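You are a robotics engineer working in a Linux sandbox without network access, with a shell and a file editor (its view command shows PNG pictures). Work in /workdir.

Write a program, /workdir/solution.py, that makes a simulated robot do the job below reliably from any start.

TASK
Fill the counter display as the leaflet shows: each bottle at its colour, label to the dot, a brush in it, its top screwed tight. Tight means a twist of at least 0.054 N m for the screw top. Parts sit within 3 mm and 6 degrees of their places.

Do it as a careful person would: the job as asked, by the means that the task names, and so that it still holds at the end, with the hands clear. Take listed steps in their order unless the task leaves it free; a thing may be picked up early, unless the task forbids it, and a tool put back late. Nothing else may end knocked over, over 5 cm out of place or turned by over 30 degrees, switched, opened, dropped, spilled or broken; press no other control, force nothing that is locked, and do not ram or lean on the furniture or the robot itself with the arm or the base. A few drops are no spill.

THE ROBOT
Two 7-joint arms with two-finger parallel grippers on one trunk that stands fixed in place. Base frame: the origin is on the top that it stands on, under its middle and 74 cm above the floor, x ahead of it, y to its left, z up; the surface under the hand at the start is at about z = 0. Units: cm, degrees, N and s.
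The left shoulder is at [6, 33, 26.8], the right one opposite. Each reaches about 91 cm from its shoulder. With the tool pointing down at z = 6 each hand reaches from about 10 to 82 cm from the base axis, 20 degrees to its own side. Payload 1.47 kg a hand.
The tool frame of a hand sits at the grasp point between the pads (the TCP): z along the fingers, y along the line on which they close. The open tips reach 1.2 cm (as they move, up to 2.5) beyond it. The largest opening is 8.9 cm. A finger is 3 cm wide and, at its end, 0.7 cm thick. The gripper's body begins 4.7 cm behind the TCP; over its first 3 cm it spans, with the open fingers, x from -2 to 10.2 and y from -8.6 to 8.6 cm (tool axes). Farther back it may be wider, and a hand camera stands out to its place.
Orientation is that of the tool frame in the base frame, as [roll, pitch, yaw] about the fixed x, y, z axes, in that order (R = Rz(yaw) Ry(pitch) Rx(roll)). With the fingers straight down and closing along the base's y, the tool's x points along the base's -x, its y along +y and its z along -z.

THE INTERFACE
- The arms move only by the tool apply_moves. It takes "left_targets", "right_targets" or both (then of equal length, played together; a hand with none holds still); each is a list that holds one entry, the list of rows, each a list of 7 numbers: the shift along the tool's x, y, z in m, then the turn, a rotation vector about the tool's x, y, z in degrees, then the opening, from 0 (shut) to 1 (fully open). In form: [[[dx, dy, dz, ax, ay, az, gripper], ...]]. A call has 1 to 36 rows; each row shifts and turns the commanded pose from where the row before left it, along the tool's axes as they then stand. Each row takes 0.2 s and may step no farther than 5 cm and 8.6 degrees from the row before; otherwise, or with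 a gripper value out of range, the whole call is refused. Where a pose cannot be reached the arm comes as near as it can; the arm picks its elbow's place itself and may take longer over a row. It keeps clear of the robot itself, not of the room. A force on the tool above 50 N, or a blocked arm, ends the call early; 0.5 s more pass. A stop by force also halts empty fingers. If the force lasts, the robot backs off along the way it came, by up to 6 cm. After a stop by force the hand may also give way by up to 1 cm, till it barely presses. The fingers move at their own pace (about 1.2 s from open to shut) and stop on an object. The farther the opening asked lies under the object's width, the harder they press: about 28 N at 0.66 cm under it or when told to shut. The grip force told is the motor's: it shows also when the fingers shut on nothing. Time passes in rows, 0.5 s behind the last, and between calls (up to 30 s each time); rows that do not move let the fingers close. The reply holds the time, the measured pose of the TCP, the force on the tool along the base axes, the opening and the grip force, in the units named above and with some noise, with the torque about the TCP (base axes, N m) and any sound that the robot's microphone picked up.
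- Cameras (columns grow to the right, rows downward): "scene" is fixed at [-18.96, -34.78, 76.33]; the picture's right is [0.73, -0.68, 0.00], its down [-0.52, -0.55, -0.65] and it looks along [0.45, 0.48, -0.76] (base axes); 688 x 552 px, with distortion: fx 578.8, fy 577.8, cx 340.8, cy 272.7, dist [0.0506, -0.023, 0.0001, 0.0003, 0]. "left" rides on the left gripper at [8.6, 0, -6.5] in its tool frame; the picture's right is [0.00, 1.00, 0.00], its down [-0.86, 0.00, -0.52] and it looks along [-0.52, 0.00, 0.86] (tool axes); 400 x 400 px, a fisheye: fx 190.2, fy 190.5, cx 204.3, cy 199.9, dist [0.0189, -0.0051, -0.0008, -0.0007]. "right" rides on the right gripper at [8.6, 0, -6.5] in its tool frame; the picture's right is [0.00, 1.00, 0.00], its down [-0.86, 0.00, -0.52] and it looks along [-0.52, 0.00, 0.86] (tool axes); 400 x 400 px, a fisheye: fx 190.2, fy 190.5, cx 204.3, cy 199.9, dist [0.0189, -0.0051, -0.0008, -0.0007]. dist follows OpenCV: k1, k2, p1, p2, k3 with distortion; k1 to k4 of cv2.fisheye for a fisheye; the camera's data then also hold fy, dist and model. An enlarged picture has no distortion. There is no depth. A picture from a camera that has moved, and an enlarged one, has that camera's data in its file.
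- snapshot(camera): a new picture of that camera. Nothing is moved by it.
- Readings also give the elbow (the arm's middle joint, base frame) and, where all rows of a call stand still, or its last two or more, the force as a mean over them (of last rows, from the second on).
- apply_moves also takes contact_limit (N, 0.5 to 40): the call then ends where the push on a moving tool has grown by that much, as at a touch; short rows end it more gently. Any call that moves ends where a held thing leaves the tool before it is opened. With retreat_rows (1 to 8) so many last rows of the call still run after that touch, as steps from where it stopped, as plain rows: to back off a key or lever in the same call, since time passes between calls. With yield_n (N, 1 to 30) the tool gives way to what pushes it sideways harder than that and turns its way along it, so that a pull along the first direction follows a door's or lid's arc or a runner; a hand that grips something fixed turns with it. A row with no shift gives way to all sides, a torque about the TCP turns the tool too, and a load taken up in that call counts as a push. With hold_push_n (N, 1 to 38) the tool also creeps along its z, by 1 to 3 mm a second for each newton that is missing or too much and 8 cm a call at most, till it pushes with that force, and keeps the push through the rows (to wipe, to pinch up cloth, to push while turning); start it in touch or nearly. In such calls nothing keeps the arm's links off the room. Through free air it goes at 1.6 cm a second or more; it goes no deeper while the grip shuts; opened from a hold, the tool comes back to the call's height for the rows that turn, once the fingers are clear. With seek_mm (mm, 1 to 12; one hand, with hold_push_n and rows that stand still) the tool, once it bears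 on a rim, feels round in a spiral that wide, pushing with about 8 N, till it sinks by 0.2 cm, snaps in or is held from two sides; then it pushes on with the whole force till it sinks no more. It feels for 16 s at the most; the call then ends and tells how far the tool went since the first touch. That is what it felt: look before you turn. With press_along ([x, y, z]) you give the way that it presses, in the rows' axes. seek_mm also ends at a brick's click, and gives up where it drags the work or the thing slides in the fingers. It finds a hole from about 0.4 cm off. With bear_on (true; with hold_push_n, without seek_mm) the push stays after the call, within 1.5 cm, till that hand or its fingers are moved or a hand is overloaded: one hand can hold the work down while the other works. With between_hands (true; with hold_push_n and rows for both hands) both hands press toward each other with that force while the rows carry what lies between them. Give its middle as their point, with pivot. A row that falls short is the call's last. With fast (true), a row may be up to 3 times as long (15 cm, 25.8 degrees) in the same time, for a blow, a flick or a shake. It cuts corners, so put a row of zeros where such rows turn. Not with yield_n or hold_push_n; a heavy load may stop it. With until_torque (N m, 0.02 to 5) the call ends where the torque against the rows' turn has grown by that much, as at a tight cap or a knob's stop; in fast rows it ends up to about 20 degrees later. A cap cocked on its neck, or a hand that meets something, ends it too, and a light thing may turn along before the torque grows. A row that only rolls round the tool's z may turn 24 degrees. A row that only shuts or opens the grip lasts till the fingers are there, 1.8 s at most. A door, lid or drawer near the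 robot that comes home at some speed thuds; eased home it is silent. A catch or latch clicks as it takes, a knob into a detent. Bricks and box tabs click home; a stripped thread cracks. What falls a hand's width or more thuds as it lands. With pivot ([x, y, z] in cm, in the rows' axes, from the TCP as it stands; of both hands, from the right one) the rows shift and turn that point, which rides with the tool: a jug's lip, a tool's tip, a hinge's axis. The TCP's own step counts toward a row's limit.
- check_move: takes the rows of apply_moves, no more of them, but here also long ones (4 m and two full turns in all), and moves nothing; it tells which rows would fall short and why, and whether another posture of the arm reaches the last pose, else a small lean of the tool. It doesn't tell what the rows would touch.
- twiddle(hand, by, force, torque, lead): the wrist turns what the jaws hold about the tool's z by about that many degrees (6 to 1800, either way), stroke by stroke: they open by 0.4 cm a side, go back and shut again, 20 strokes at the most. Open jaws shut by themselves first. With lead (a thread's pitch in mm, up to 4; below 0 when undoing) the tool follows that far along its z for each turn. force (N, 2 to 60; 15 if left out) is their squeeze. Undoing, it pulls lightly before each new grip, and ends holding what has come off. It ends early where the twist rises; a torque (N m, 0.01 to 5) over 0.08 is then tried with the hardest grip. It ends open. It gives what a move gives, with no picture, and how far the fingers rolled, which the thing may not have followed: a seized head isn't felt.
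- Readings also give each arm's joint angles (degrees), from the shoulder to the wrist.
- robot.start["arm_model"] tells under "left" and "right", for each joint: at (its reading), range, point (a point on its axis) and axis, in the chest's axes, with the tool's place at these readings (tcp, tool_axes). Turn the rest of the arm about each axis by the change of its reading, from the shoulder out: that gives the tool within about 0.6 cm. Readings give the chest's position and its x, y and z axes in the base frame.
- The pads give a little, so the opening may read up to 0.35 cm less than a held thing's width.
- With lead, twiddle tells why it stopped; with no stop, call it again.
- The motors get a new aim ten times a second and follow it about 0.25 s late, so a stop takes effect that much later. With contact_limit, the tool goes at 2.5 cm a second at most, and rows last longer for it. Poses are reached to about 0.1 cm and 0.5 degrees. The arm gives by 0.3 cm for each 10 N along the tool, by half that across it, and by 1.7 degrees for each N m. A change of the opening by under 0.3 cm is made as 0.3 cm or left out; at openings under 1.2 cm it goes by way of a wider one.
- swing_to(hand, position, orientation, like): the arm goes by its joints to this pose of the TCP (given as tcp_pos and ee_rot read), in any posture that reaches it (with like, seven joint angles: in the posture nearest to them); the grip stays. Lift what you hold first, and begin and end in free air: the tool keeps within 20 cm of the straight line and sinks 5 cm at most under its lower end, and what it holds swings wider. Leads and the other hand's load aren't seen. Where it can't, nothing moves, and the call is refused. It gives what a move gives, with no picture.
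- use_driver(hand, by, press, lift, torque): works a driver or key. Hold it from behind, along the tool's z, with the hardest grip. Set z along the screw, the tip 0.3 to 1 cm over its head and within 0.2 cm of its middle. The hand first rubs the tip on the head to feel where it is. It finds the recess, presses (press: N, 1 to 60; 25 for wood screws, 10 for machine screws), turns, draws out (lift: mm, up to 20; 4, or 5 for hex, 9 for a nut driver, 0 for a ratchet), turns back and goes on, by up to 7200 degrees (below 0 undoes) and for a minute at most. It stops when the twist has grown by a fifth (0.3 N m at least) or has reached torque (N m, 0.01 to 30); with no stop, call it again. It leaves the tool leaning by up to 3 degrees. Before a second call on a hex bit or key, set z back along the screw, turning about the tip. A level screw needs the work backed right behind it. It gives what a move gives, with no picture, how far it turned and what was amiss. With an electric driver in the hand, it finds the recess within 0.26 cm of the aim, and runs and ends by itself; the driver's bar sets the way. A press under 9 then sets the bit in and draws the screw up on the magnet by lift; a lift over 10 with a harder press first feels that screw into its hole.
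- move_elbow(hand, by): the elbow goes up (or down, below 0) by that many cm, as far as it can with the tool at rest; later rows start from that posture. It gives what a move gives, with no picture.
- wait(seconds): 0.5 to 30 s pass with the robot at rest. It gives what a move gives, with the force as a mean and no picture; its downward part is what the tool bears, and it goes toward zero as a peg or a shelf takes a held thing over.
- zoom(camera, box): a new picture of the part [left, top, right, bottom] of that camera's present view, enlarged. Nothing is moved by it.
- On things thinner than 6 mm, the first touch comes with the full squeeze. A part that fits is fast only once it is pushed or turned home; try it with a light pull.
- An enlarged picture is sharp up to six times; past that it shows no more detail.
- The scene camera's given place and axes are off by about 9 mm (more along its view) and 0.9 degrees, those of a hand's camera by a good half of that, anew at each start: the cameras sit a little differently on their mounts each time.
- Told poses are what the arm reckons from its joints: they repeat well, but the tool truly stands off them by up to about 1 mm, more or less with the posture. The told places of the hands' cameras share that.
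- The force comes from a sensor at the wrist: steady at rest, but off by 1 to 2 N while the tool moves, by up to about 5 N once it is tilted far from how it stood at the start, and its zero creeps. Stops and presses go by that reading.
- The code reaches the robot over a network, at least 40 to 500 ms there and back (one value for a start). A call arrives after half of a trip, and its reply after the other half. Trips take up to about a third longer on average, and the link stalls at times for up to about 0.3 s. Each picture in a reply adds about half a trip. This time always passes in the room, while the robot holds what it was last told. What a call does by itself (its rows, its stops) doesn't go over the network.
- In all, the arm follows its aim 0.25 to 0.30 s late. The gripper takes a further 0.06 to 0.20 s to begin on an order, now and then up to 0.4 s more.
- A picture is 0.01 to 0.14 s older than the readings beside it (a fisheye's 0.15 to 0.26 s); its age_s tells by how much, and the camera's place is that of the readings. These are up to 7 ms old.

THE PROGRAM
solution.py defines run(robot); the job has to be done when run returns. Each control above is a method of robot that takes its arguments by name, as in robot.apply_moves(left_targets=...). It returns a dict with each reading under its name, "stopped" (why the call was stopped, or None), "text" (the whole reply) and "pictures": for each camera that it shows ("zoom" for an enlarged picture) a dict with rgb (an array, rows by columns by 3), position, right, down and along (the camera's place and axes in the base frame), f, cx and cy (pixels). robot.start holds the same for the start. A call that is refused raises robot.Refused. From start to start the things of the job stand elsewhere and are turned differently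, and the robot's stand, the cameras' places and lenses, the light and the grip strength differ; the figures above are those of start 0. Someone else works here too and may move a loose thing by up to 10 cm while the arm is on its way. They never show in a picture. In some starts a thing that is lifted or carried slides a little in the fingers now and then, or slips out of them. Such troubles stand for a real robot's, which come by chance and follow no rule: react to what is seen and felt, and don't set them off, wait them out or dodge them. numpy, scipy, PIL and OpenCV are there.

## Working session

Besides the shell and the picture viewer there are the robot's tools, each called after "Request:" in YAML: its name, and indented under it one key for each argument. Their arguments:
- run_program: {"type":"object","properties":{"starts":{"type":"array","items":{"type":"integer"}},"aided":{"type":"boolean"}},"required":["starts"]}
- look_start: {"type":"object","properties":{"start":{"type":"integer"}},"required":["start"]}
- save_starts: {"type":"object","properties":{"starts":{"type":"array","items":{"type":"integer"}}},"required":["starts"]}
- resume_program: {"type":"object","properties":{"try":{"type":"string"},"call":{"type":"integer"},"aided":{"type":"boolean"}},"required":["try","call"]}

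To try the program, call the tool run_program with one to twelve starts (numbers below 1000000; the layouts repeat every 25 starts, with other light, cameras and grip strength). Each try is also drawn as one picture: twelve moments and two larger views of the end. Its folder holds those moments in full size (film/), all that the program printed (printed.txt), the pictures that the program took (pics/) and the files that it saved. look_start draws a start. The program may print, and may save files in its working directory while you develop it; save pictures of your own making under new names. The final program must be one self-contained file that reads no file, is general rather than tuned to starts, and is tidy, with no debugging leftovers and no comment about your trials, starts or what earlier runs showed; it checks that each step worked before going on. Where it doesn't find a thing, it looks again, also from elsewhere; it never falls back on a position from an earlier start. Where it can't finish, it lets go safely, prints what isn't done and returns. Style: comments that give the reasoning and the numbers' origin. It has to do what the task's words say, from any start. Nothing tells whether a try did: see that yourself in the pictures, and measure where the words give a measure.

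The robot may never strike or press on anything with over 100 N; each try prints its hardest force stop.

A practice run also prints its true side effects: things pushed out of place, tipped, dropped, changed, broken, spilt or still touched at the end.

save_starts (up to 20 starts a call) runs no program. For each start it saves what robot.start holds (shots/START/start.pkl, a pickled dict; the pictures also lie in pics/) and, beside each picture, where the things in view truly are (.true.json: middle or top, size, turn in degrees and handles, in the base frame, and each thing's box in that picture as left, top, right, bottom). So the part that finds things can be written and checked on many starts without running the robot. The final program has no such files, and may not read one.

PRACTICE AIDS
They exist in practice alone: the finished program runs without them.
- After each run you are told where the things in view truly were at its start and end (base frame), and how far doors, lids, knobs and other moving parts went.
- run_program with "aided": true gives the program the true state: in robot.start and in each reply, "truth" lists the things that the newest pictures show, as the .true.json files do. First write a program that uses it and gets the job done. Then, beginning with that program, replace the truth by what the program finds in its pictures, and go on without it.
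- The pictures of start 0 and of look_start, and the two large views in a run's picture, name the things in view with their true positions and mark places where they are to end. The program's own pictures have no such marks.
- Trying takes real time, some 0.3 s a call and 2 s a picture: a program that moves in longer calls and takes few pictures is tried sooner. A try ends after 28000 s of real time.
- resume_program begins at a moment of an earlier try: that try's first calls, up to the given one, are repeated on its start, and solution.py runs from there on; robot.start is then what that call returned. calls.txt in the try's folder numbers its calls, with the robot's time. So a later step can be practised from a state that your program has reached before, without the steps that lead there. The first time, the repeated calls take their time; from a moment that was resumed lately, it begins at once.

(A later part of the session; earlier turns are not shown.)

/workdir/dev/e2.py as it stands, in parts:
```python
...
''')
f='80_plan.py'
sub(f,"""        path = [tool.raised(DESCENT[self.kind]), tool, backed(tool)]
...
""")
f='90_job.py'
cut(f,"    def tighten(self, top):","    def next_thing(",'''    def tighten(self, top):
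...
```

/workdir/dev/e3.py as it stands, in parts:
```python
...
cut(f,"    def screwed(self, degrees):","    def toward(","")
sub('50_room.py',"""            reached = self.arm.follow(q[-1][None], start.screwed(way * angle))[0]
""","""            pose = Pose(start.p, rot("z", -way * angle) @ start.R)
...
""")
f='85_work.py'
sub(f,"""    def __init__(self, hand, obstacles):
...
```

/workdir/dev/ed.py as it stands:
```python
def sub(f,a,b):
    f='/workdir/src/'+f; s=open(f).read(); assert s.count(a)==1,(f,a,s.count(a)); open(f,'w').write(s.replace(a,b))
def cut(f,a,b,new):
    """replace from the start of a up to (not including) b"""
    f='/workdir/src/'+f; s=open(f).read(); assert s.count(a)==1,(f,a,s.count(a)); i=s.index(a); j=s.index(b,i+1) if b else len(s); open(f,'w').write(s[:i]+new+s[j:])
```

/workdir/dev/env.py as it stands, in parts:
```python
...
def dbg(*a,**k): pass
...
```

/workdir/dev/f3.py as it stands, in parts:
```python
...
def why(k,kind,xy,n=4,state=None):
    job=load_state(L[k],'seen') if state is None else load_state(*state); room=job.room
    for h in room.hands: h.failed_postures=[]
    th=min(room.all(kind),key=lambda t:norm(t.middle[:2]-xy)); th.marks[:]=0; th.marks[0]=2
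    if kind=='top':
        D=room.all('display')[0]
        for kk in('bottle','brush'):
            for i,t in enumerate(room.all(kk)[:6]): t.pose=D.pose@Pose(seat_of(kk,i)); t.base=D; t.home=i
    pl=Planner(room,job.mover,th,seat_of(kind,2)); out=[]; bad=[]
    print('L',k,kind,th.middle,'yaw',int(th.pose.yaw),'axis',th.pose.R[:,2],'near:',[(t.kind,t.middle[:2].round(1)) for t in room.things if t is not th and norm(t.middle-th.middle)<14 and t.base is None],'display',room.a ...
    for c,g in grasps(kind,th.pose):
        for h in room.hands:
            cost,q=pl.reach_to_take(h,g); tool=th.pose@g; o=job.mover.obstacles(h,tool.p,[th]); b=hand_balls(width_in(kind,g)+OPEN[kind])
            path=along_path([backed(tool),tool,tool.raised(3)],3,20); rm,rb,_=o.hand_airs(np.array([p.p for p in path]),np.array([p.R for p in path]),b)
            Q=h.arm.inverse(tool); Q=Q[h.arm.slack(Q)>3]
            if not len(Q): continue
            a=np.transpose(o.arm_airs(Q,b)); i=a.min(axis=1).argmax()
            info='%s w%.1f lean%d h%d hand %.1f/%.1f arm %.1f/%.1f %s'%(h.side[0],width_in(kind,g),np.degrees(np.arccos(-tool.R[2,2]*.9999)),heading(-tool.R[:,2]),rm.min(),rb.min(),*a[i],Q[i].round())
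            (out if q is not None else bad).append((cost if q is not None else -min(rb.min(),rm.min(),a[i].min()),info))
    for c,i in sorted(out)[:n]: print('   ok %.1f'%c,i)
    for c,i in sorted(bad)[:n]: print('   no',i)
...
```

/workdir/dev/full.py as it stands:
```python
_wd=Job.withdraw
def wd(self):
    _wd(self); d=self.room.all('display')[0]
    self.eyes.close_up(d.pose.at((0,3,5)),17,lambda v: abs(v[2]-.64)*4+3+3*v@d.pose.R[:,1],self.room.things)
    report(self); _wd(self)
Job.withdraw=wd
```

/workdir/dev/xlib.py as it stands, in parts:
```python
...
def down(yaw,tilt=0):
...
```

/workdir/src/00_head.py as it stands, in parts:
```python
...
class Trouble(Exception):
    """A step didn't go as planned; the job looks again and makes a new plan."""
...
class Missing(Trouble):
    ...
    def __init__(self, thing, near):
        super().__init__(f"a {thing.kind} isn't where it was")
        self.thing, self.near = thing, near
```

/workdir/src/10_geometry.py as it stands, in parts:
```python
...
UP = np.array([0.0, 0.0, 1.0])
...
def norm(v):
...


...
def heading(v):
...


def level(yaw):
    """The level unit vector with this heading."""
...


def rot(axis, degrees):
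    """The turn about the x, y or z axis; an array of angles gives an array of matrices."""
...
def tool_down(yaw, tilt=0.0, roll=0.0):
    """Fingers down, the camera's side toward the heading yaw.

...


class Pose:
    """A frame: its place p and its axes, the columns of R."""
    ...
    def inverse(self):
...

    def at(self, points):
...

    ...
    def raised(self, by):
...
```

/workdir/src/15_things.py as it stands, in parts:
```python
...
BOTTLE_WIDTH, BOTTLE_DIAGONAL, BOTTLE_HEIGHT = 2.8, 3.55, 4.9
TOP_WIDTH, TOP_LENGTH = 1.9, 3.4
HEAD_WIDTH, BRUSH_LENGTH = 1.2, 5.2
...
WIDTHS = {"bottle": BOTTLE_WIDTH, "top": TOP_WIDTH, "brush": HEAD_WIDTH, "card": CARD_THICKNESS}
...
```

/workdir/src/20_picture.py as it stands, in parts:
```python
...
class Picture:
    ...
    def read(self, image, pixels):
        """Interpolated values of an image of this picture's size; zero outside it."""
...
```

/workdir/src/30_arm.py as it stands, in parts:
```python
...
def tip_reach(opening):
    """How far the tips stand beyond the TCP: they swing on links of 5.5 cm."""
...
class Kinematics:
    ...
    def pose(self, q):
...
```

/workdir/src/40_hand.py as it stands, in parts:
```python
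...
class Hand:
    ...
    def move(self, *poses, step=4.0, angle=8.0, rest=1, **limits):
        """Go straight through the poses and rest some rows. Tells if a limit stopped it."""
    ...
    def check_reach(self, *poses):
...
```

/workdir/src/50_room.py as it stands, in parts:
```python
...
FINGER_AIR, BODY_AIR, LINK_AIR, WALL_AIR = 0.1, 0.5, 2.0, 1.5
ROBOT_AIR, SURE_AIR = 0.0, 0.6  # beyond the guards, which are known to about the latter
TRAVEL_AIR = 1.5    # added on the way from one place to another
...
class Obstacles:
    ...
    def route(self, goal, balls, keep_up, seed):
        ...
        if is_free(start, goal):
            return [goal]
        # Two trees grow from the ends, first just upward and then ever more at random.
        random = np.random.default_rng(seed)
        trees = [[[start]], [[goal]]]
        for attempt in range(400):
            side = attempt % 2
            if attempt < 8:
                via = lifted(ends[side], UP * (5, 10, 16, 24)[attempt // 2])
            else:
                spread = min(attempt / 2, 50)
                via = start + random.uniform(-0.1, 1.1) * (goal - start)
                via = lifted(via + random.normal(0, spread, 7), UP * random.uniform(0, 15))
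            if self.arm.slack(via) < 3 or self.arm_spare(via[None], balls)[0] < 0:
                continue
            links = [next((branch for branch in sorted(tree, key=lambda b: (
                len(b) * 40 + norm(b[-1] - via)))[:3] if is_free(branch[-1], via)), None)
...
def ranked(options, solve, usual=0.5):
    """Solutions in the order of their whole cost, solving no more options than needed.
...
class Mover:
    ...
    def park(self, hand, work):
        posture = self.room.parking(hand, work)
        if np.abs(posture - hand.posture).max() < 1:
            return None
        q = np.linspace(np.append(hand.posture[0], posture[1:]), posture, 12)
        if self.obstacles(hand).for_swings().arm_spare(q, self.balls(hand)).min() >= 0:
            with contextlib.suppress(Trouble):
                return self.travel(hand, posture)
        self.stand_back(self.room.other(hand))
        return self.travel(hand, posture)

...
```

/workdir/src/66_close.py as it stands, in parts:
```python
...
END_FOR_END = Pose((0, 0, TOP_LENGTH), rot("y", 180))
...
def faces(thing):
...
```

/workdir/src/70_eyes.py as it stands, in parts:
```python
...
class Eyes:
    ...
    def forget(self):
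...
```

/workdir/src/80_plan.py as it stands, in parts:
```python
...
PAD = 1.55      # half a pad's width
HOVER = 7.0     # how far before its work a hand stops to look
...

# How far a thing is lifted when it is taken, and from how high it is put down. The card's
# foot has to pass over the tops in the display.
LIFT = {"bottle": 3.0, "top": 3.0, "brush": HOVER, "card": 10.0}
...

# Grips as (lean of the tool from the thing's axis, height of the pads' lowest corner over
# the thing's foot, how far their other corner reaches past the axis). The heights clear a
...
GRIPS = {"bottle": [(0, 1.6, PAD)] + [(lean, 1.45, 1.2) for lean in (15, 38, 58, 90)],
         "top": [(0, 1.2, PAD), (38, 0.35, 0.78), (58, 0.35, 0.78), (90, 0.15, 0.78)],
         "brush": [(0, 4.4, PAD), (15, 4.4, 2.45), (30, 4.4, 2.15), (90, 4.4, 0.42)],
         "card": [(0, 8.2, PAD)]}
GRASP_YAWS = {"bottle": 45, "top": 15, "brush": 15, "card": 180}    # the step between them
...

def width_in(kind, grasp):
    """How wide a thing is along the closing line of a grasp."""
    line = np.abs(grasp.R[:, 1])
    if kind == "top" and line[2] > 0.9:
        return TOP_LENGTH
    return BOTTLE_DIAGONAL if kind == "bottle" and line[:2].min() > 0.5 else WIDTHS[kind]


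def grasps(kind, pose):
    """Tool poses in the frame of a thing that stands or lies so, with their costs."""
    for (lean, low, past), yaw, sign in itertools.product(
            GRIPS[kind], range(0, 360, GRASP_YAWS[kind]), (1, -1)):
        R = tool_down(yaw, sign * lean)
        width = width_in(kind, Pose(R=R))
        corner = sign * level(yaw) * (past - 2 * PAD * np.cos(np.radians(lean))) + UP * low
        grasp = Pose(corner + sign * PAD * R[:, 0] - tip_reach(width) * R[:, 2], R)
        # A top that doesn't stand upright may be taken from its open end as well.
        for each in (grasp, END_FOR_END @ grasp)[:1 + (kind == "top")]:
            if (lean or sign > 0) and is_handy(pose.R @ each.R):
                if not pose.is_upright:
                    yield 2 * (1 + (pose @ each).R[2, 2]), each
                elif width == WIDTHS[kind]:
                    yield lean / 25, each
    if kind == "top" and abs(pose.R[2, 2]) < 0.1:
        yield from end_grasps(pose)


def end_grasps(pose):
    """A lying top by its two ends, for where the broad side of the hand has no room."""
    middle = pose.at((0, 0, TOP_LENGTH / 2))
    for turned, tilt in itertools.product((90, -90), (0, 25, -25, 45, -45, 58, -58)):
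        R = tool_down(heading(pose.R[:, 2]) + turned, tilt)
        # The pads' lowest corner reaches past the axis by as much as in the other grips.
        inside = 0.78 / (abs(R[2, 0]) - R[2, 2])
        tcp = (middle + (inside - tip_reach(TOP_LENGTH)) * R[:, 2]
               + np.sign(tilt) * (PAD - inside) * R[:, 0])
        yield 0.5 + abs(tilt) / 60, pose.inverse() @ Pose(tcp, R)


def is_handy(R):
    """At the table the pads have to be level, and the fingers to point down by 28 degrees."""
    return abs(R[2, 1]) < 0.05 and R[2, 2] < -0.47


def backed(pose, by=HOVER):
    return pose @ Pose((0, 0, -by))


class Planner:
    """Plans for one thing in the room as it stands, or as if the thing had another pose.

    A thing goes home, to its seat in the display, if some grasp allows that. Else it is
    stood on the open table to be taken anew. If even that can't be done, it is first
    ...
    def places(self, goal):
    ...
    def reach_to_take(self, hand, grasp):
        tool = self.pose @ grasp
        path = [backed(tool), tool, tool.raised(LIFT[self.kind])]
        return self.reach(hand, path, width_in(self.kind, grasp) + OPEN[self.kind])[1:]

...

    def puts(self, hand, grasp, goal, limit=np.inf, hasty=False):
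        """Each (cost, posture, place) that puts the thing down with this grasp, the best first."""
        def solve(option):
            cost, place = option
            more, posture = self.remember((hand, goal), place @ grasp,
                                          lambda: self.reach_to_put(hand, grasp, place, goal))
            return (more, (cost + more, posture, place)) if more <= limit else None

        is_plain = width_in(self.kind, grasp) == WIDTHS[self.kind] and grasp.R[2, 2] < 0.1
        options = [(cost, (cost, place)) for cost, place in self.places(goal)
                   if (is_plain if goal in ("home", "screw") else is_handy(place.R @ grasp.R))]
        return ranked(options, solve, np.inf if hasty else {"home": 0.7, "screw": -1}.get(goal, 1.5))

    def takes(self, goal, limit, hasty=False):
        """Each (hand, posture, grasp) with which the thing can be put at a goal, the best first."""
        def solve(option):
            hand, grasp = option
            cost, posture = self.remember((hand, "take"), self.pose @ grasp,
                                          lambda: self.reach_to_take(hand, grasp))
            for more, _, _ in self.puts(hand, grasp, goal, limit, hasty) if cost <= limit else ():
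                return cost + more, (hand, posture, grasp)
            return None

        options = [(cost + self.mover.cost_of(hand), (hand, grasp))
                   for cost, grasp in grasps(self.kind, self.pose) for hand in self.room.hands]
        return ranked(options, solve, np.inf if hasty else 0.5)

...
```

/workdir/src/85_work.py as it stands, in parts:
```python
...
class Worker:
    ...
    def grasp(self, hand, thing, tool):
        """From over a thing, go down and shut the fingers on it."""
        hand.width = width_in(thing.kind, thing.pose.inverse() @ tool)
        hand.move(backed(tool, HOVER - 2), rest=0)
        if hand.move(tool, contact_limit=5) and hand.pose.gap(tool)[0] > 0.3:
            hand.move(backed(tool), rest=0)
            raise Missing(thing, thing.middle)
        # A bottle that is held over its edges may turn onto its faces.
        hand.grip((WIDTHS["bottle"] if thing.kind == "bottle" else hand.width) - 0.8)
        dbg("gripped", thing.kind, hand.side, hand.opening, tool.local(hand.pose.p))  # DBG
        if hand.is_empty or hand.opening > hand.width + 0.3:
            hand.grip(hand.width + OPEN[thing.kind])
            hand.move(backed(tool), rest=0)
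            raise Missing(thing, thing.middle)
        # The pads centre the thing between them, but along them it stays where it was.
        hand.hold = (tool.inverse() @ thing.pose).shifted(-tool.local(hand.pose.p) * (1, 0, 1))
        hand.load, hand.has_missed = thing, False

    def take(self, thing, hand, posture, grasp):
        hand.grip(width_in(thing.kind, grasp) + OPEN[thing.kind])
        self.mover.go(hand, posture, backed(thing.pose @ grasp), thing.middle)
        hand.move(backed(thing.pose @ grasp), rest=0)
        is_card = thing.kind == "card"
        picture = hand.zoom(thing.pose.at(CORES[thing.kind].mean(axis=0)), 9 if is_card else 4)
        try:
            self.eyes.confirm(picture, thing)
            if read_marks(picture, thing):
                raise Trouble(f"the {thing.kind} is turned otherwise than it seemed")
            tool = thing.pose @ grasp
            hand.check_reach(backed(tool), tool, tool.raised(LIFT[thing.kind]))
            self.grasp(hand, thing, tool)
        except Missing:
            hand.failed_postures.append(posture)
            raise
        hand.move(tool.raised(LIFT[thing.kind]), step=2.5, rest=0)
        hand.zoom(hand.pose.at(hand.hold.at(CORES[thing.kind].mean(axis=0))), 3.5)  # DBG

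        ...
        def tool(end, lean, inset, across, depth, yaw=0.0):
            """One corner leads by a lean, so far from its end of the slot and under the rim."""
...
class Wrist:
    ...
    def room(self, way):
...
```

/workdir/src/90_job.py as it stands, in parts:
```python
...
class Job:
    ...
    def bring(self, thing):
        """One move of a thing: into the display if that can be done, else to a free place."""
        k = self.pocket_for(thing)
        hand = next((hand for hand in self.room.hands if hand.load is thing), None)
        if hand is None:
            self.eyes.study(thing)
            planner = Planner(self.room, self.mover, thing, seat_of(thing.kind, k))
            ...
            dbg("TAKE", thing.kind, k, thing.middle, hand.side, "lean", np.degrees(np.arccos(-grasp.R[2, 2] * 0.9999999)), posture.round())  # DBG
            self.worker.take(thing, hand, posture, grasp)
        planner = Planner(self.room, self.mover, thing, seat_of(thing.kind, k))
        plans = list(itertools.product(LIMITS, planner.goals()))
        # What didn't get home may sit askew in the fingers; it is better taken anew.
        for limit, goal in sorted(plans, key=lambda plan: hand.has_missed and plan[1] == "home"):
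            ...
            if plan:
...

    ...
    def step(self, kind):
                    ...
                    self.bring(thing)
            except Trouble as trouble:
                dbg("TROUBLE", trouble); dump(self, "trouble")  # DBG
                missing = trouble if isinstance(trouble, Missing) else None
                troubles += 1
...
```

```bash
cd /workdir/dev; cat > e4.py <<'EOF'
from ed import *
f='15_things.py'
sub(f,"TOP_WIDTH, TOP_LENGTH = 1.9, 3.4","NECK_WIDTH, NECK_FROM = 1.3, 3.7\nTOP_WIDTH, TOP_LENGTH = 1.9, 3.4")
f='80_plan.py'
cut(f,"# How far a thing is lifted when it is taken","# Grips as (lean",'''# From how high a thing is put down. The card's foot has to pass over the tops in the display.
DESCENT = {"bottle": HOVER, "top": HOVER, "brush": HOVER, "card": 10.0}

''')
cut(f,"def width_in(kind, grasp):","def is_handy(R):",'''def width_in(kind, grasp):
    """How wide a thing is along the closing line of a grasp."""
    line = np.abs(grasp.R[:, 1])
    if kind == "top" and line[2] > 0.1:
        return TOP_LENGTH * line[2] + TOP_WIDTH * norm(line[:2])
    if kind == "bottle" and grasp.at((0, 0, tip_reach(NECK_WIDTH)))[2] > NECK_FROM:
        return NECK_WIDTH
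    return BOTTLE_DIAGONAL if kind == "bottle" and line[:2].min() > 0.5 else WIDTHS[kind]


def gripping(lean, low, past, yaw, sign, width):
    """The tool's pose for a grip, at a yaw and with the camera over or under the fingers."""
    R = tool_down(yaw, sign * lean)
    corner = sign * level(yaw) * (past - 2 * PAD * np.cos(np.radians(lean))) + UP * low
    return Pose(corner + sign * PAD * R[:, 0] - tip_reach(width) * R[:, 2], R)


def grasps(kind, pose):
    """Tool poses in the frame of a thing that stands or lies so, with their costs."""
    for grip, yaw, sign in itertools.product(GRIPS[kind], range(0, 360, GRASP_YAWS[kind]), (1, -1)):
        width = width_in(kind, Pose(R=rot("z", yaw)))
        grasp = gripping(*grip, yaw, sign, width)
        # A top that doesn't stand upright may be taken from its open end as well.
        for each in (grasp, END_FOR_END @ grasp)[:1 + (kind == "top")]:
            if (grip[0] or sign > 0) and is_handy(pose.R @ each.R):
                if not pose.is_upright:
                    yield 2 * (1 + (pose @ each).R[2, 2]), each
                elif width == WIDTHS[kind]:
                    yield grip[0] / 25, each
    # Close to the robot or the furniture, the broad side of the hand has room only at some
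    # yaws. These grasps allow more of them, and serve to take a thing to a better place.
    if kind == "bottle" and pose.is_upright:
        for lean, yaw, sign in itertools.product((15, 38, 58), range(0, 360, 15), (1, -1)):
            yield 1 + lean / 25, gripping(lean, NECK_FROM + 0.15, 1.0, yaw, sign, NECK_WIDTH)
    if kind == "top" and abs(pose.R[2, 2]) < 0.1:
        yield from cross_grasps(pose)


def cross_grasps(pose):
    """A lying top by its two ends, or askew; then the pads turn it straight as they shut."""
    middle = pose.at((0, 0, TOP_LENGTH / 2))
    for side, askew, tilt in itertools.product((0, 90, 180, 270), (0, 15, -15, 30, -30),
                                               (0, 25, -25, 45, -45, 58, -58)):
        by_ends = side % 180 > 0
        if by_ends != (askew == 0):
            continue
        R = tool_down(heading(pose.R[:, 2]) + side + askew, tilt)
        # The pads' lowest corner reaches past the axis by as much as in the other grips.
        inside = 0.78 / (abs(R[2, 0]) - R[2, 2])
        width = width_in("top", Pose(R=pose.R.T @ R))
        tcp = (middle + (inside - tip_reach(width)) * R[:, 2]
               + np.sign(tilt) * (PAD - inside) * R[:, 0])
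        yield 0.5 + abs(tilt) / 60 + abs(askew) / 15, pose.inverse() @ Pose(tcp, R)


''')
sub(f,'''    return pose @ Pose((0, 0, -by))
''','''    return pose @ Pose((0, 0, -by))


def lifted(kind, tool):
    """Out of the rack or the rest straight up; off the table, back the way the hand came."""
    return backed(tool, 2.5).raised(1) if kind in ("bottle", "top") else tool.raised(DESCENT[kind])
''')
sub(f,"path = [backed(tool), tool, tool.raised(LIFT[self.kind])]","path = [backed(tool), tool, lifted(self.kind, tool)]")
sub(f,'''        options = [(cost, (cost, place)) for cost, place in self.places(goal)
                   if (is_plain if goal in ("home", "screw") else is_handy(place.R @ grasp.R))]
''','''        is_askew = self.kind == "top" and 0.1 < abs(grasp.R[2, 1]) < 0.9
        options = [(cost, (cost, place)) for cost, place in self.places(goal)
                   if (is_plain if goal in ("home", "screw") else is_handy(place.R @ grasp.R))
                   and (goal == "shift" or not is_askew)]
''')
f='85_work.py'
sub(f,'''        # A bottle that is held over its edges may turn onto its faces.
        hand.grip((WIDTHS["bottle"] if thing.kind == "bottle" else hand.width) - 0.8)
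''','''        # A thing that is held over its edges may turn onto its faces.
        hand.grip(min(WIDTHS[thing.kind], hand.width) - 0.8)
''')
sub(f,"hand.check_reach(backed(tool), tool, tool.raised(LIFT[thing.kind]))","hand.check_reach(backed(tool), tool, lifted(thing.kind, tool))")
sub(f,"hand.move(tool.raised(LIFT[thing.kind]), step=2.5, rest=0)","hand.move(lifted(thing.kind, tool), step=2.5, rest=0)")
sub('50_room.py',"ROBOT_AIR, SURE_AIR = 0.0, 0.6  # beyond the guards, which are known to about the latter","""# The guards are known to about SURE_AIR; where nothing else goes, the robot is asked for less.
ROBOT_AIR, SURE_AIR = -0.4, 0.6""")
s=open('f3.py').read().replace("tool.raised(3)","lifted(kind,tool)"); open('f3.py','w').write(s)
EOF
python3 e4.py; grep -n "LIFT" ../src/*.py; grep -n "def lifted" ../src/*.py; python3 f3.py
```

```text
../src/50_room.py:316:        def lifted(q, by):
../src/80_plan.py:94:def lifted(kind, tool):
L 7 bottle [  5.19 -24.03   1.85] yaw 19 axis [0. 0. 1.] near: [] display [15.85  8.09  0.  ] -88 furn 19.1
   ok 2.4 r w1.3 lean38 h79 hand 1.1/0.5 arm 3.1/0.5 [-27.  61. 100. 164. -42.  89.  49.]
   ok 2.6 r w1.3 lean38 h94 hand 0.7/0.6 arm 0.7/0.6 [ 161.   64.  -81.  150. -135.  -75.  114.]
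   ok 3.7 r w1.3 lean38 h64 hand 2.6/0.1 arm 2.6/0.1 [  6.  86.  89. 154. 129. -84. -89.]
   ok 3.9 r w1.3 lean58 h79 hand 0.4/0.5 arm 2.2/0.5 [   1.   35.   76.  152.  -21.   84. -150.]
   no l w2.8 lean38 h109 hand 0.8/0.3 arm 1.6/0.3 [ 127.   35.  -41.  113. -132.   -6.  -17.]
   no r w2.8 lean38 h109 hand 0.8/0.3 arm 0.8/0.3 [ -18.   27.  114.  168.  -28.   68. -162.]
   no r w2.8 lean38 h109 hand 0.8/0.3 arm 1.6/0.3 [ -90.   14. -164.  169.   -0.   62.   -6.]
   no l w1.3 lean38 h109 hand 1.6/0.1 arm 1.6/0.1 [142.  36. -59. 129. -63. -14. -84.]
L 13 bottle [14.53 27.59  1.85] yaw 20 axis [0. 0. 1.] near: [('bottle', array([21.2, 33.4])), ('top', array([12.6, 21.7])), ('top', array([19.3, 21.4])), ('bottle', array([15.7, 34.9])), ('bottle', array([12.8, 40.9]))] display [20.02 -0.91  0.  ] -84 furn 20.2
   ok 1.6 l w1.3 lean38 h-39 hand 2.8/0.8 arm 2.8/0.8 [-28. -41.  73. 164.  31.  78. -33.]
   ok 1.7 r w1.3 lean15 h-39 hand 2.2/0.9 arm 2.2/0.9 [-154.  -59. -114.   99.  -50.   52.  145.]
   ok 1.7 l w1.3 lean38 h-39 hand 2.8/0.8 arm 2.8/0.8 [146.  58. -99. 162.  41.  88. 135.]
   ok 1.9 r w1.3 lean38 h-39 hand 2.8/0.8 arm 2.8/0.8 [ 21.  52.  57. 110.  -9.  27. 108.]
   no l w1.3 lean58 h-9 hand 2.7/-0.1 arm 0.4/-0.1 [  54.   52.  -45.  132. -151.  -76.  -32.]
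   no r w1.3 lean58 h-9 hand 2.7/-0.1 arm 2.7/-0.1 [  32.   67.   49.   76.   11.   68. -112.]
   no l w1.3 lean58 h-9 hand 0.1/-0.1 arm 0.1/-0.1 [-50.  17.  64. 152.  -5.  79.  16.]
   no r w1.3 lean58 h-9 hand 0.1/-0.1 arm 0.1/-0.1 [ 21.  87.  75.  76. -22.  70.  86.]
L 13 bottle [12.85 40.88  1.85] yaw 80 axis [0. 0. 1.] near: [('bottle', array([21.2, 33.4])), ('bottle', array([14.5, 27.6])), ('bottle', array([15.7, 34.9]))] display [20.02 -0.91  0.  ] -84 furn 20.6
   ok 2.6 l w1.3 lean38 h20 hand 2.9/0.4 arm 2.9/0.4 [ 74. 109. -91. 158.  57. 121. -80.]
   ok 2.7 l w1.3 lean38 h20 hand 2.9/0.4 arm 1.4/0.4 [-154.   33.  116.  164.  -31.   78. -164.]
   ok 2.8 l w1.3 lean38 h35 hand 3.2/0.8 arm 2.7/0.8 [ 68.  60. -98. 161.  42.  88. -49.]
   ok 2.8 l w1.3 lean15 h35 hand 2.6/0.9 arm 1.2/0.9 [  10. -104.  -74.  177.  -64.  116.   45.]
   no l w1.3 lean58 h20 hand 2.8/0.4 arm 2.8/0.4 [ 65.  94. -81. 146.  46. 113. 108.]
   no l w1.3 lean58 h20 hand 0.1/0.4 arm 0.1/0.4 [ -3.   8. -25. 152.  -5.  78.  -6.]
   no l w1.3 lean15 h5 hand 0.1/-0.1 arm 0.1/-0.1 [  71.   21. -111.  161. -164.  -40.  -52.]
   no l w2.8 lean58 h-9 hand -0.3/-0.4 arm -0.3/-0.4 [-102.  -47.  108.  157.   25.   74.  135.]
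L 18 bottle [ 42.26 -31.73   1.85] yaw 13 axis [0. 0. 1.] near: [('rest', array([ 33.2, -25. ]))] display [18.02 -1.57  0.  ] -88 furn 6.5
   ok 0.4 r w1.3 lean15 h-151 hand 1.8/15.8 arm 1.8/7.6 [ 120.   18. -114.  159.   59.   25.  105.]
   ok 0.5 r w1.3 lean15 h-136 hand 1.5/18.5 arm 1.5/5.9 [-117.   21.  106.  160.  -25.   18.  148.]
   ok 0.6 l w1.3 lean15 h133 hand 1.2/19.8 arm 1.2/8.4 [-95. -60. 141.  68.  38.  49.  -2.]
   ok 0.6 r w1.3 lean15 h133 hand 1.2/21.0 arm 1.2/19.6 [  73.   34.  -77.  132. -140.  -35. -164.]
   no r w1.3 lean58 h-121 hand 0.6/16.9 arm 0.6/8.9 [  52.   44.  -82.  154.   98.  100. -158.]
   no r w1.3 lean58 h-106 hand 0.2/19.4 arm 0.3/3.5 [  50.  109.  -89.  146.  131.  160. -145.]
   no r w1.3 lean58 h-106 hand 0.1/19.4 arm 0.1/14.2 [ 110.  -17. -140.  145.   58.   57.   29.]
   no r w1.3 lean58 h-121 hand 0.1/16.9 arm 0.1/8.8 [ 59. 101. -84. 159. 138. 148.  46.]
L 5 top [-1.86 40.61  0.95] yaw 8 axis [0.99 0.15 0.  ] near: [] display [17.65 13.14  0.  ] 19 furn 15.3
   ok 5.7 l w3.3 lean58 h158 hand 0.3/0.1 arm 0.3/0.1 [-57. 113. -79. 141.  59. 139. 111.]
   ok 5.9 l w3.4 lean45 h98 hand 0.3/0.2 arm 0.3/0.2 [ -10.    5. -102.  164.   -7.   61.  170.]
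   ok 6.6 l w2.7 lean58 h173 hand 0.3/-0.1 arm 0.3/-0.1 [ 114. -110.  101.  143.   60.  140.  117.]
   ok 6.8 l w3.3 lean45 h158 hand 0.3/-0.1 arm 0.3/-0.1 [ 116.   34.   84.  161.  -27.   68. -146.]
   no l w3.4 lean58 h98 hand 0.3/0.4 arm 0.3/0.4 [  39.  -54. -145.  131.  148.  -70.   28.]
   no l w1.9 lean52 h-171 hand -0.0/0.3 arm -0.0/0.3 [ -18.   -7. -152.  160.   13.   65. -172.]
   no l w1.9 lean32 h-171 hand -0.0/-0.0 arm -0.0/-0.0 [-126.   29.  -50.  152. -143.  -49.  -24.]
   no l w1.9 lean32 h-171 hand -0.0/-0.0 arm -0.0/-0.0 [-126.   29.  -50.  152. -143.  -49.  156.]
L 11 top [15.01 35.02  0.95] yaw 102 axis [-0.21  0.98  0.  ] near: [('top', array([24. , 32.9]))] display [16.88  8.78  0.  ] -88 furn 19.6
   ok 5.2 l w3.4 lean58 h12 hand 0.3/0.1 arm 0.3/0.1 [ -91.   46.   68.  151.  -35.   84. -144.]
   ok 6.9 l w3.4 lean45 h12 hand 0.3/-0.1 arm 0.3/-0.1 [-112.   13.   95.  164.  -14.   64. -168.]
   ok 7.8 l w3.4 lean25 h12 hand 0.3/-0.4 arm 0.3/-0.2 [ -62.   21.   57.  156.  158.  -40. -150.]
   no l w3.4 lean45 h12 hand -0.7/-0.0 arm -0.7/-0.0 [-87.  -7.  77. 164.   7.  63.  -6.]
   no l w3.3 lean58 h72 hand 0.2/-1.7 arm 0.2/-1.7 [-150.   69.   70.  157.  -43.   86. -119.]
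   no l w2.7 lean58 h87 hand 0.1/-1.8 arm 0.1/-1.5 [ -55.   45.  -16.  140. -152.  -58.  -14.]
   no l w3.3 lean58 h-47 hand -0.4/-1.8 arm -0.4/-1.7 [ -58.   58.   73.  155.  -53.  101. -145.]
L 15 top [ 6.52 -6.2   0.95] yaw 16 axis [0.96 0.29 0.  ] near: [('top', array([17.3, -0.1]))] display [ 18.33 -21.1    0.  ] -89 furn 15.2
   ok 2.7 r w1.9 lean32 h16 hand 0.3/1.2 arm 0.3/1.2 [-135.  -34. -161.  124. -163.  -47.   33.]
   ok 2.8 r w1.9 lean52 h16 hand 0.0/1.1 arm 0.0/1.1 [-166.  -69. -122.  112.  163.  -62.   64.]
   ok 3.1 l w1.9 lean52 h16 hand 0.0/1.1 arm 0.0/1.1 [  41.   22.   22.  139.   59.   52. -151.]
   ok 3.5 l w3.4 lean25 h-73 hand 0.3/0.5 arm 0.3/0.5 [107.  24. -21. 122.  15.  62.   2.]
   no r w3.4 lean45 h-73 hand 0.3/0.8 arm 0.3/0.4 [137. -32. -83. 173. 158.  16. 143.]
   no l w1.9 lean32 h16 hand -0.1/1.2 arm -0.1/1.2 [-134.  -12. -151.  144.   50.   35.   47.]
   no r w1.9 lean32 h16 hand -0.1/1.2 arm -0.1/1.2 [  52.   32.   11.  125. -157.  -48. -153.]
   no l w3.3 lean45 h-13 hand -0.1/0.8 arm 0.3/0.8 [ 126.   50.  -64.  120.   69.   96. -170.]
```

```bash
cd /workdir/dev; cat > e5.py <<'EOF'
from ed import *
s=open('/workdir/src/50_room.py').read().replace("def lifted(q, by)","def raised(q, by)").replace("via = lifted(","via = raised("); open('/workdir/src/50_room.py','w').write(s)
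f='80_plan.py'
cut(f,"        is_plain = width_in","    def takes(self",'''        options = [(cost, (cost, place)) for cost, place in self.places(goal)
                   if self.serves(grasp, goal)
                   and (goal in ("home", "screw") or is_handy(place.R @ grasp.R))]
        usual = {"home": 0.7, "screw": -1}.get(goal, 1.5)
        return ranked(options, solve, np.inf if hasty else usual)

''')
sub(f,'''    def puts(self, hand, grasp, goal''','''    def serves(self, grasp, goal):
        """The display takes only a plain grasp; one that was askew is too unsure to stand a top."""
        if goal in ("home", "screw"):
            return width_in(self.kind, grasp) == WIDTHS[self.kind] and grasp.R[2, 2] < 0.1
        return goal == "shift" or self.kind != "top" or not 0.1 < abs(grasp.R[2, 1]) < 0.9

    def puts(self, hand, grasp, goal''')
sub(f,'''        options = [(cost, (cost, place)) for cost, place in self.places(goal)
                   if self.serves(grasp, goal)
                   and (goal in ("home", "screw") or is_handy(place.R @ grasp.R))]
''','''        places = self.places(goal) if self.serves(grasp, goal) else []
        options = [(cost, (cost, place)) for cost, place in places
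                   if goal in ("home", "screw") or is_handy(place.R @ grasp.R)]
''')
sub(f,'''                   for cost, grasp in grasps(self.kind, self.pose) for hand in self.room.hands]
''','''                   for cost, grasp in grasps(self.kind, self.pose) if self.serves(grasp, goal)
                   for hand in self.room.hands]
''')
f='85_work.py'
sub(f,'''    def take(self, thing, hand, posture, grasp):
''','''    def take(self, thing, hand, posture, grasp):
        """Pick a thing up, unless the last look shows it turned otherwise than it seemed."""
''')
sub(f,'''                raise Trouble(f"the {thing.kind} is turned otherwise than it seemed")
''','''                dbg("turned otherwise")  # DBG
                return
''')
f='90_job.py'
sub(f,'''            self.worker.take(thing, hand, posture, grasp)
''','''            self.worker.take(thing, hand, posture, grasp)
            if hand.load is None:
                return None
''')
sub(f,'''            except Trouble as trouble:
                dbg("TROUBLE", trouble); dump''','''            except SETBACKS as trouble:
                if not isinstance(trouble, Trouble): dbg("GLITCH", _tb.format_exc())  # DBG
                dbg("TROUBLE", trouble); dump''')
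sub(f,'''            except Trouble as trouble:
                dbg("TROUBLE", trouble)  # DBG
                self.eyes.forget()''','''            except SETBACKS as trouble:
                dbg("TROUBLE", trouble)  # DBG
                self.eyes.forget()''')
s=open('/workdir/src/90_job.py').read().replace("contextlib.suppress(Trouble)","contextlib.suppress(*SETBACKS)").replace("    except Trouble as trouble:\n        left","    except SETBACKS as trouble:\n        left"); open('/workdir/src/90_job.py','w').write(s)
sub('00_head.py','''        self.thing, self.near = thing, near
''','''        self.thing, self.near = thing, near


# A fit may break down on a picture that doesn't show what it should; that is a trouble too.
SETBACKS = (Trouble, ValueError, IndexError, cv2.error)
''')
EOF
python3 e5.py; python3 feas.py bottle 7 13 18; python3 feas.py top 5 11 15; python3 build.py dev few.py full.py
```

```text
7 028_start107 ho0 ho0 st0 ho0 st1 ho0 9s
13 029_start113 ho0 ho0 st0 ho0 ho0 st1 9s
18 029_start118 ho0 ho0 st0 st0 ho0 ho0 9s
5 028_start105 ho0 ho1 ho0 sh0 sh2 ho0 21s
11 028_start111 sh0 sh2 st0 sh0 ho0 ho0 26s
15 029_start115 ho0 ho0 ho1 ho0 ho0 ho0 8s
2735 lines
```

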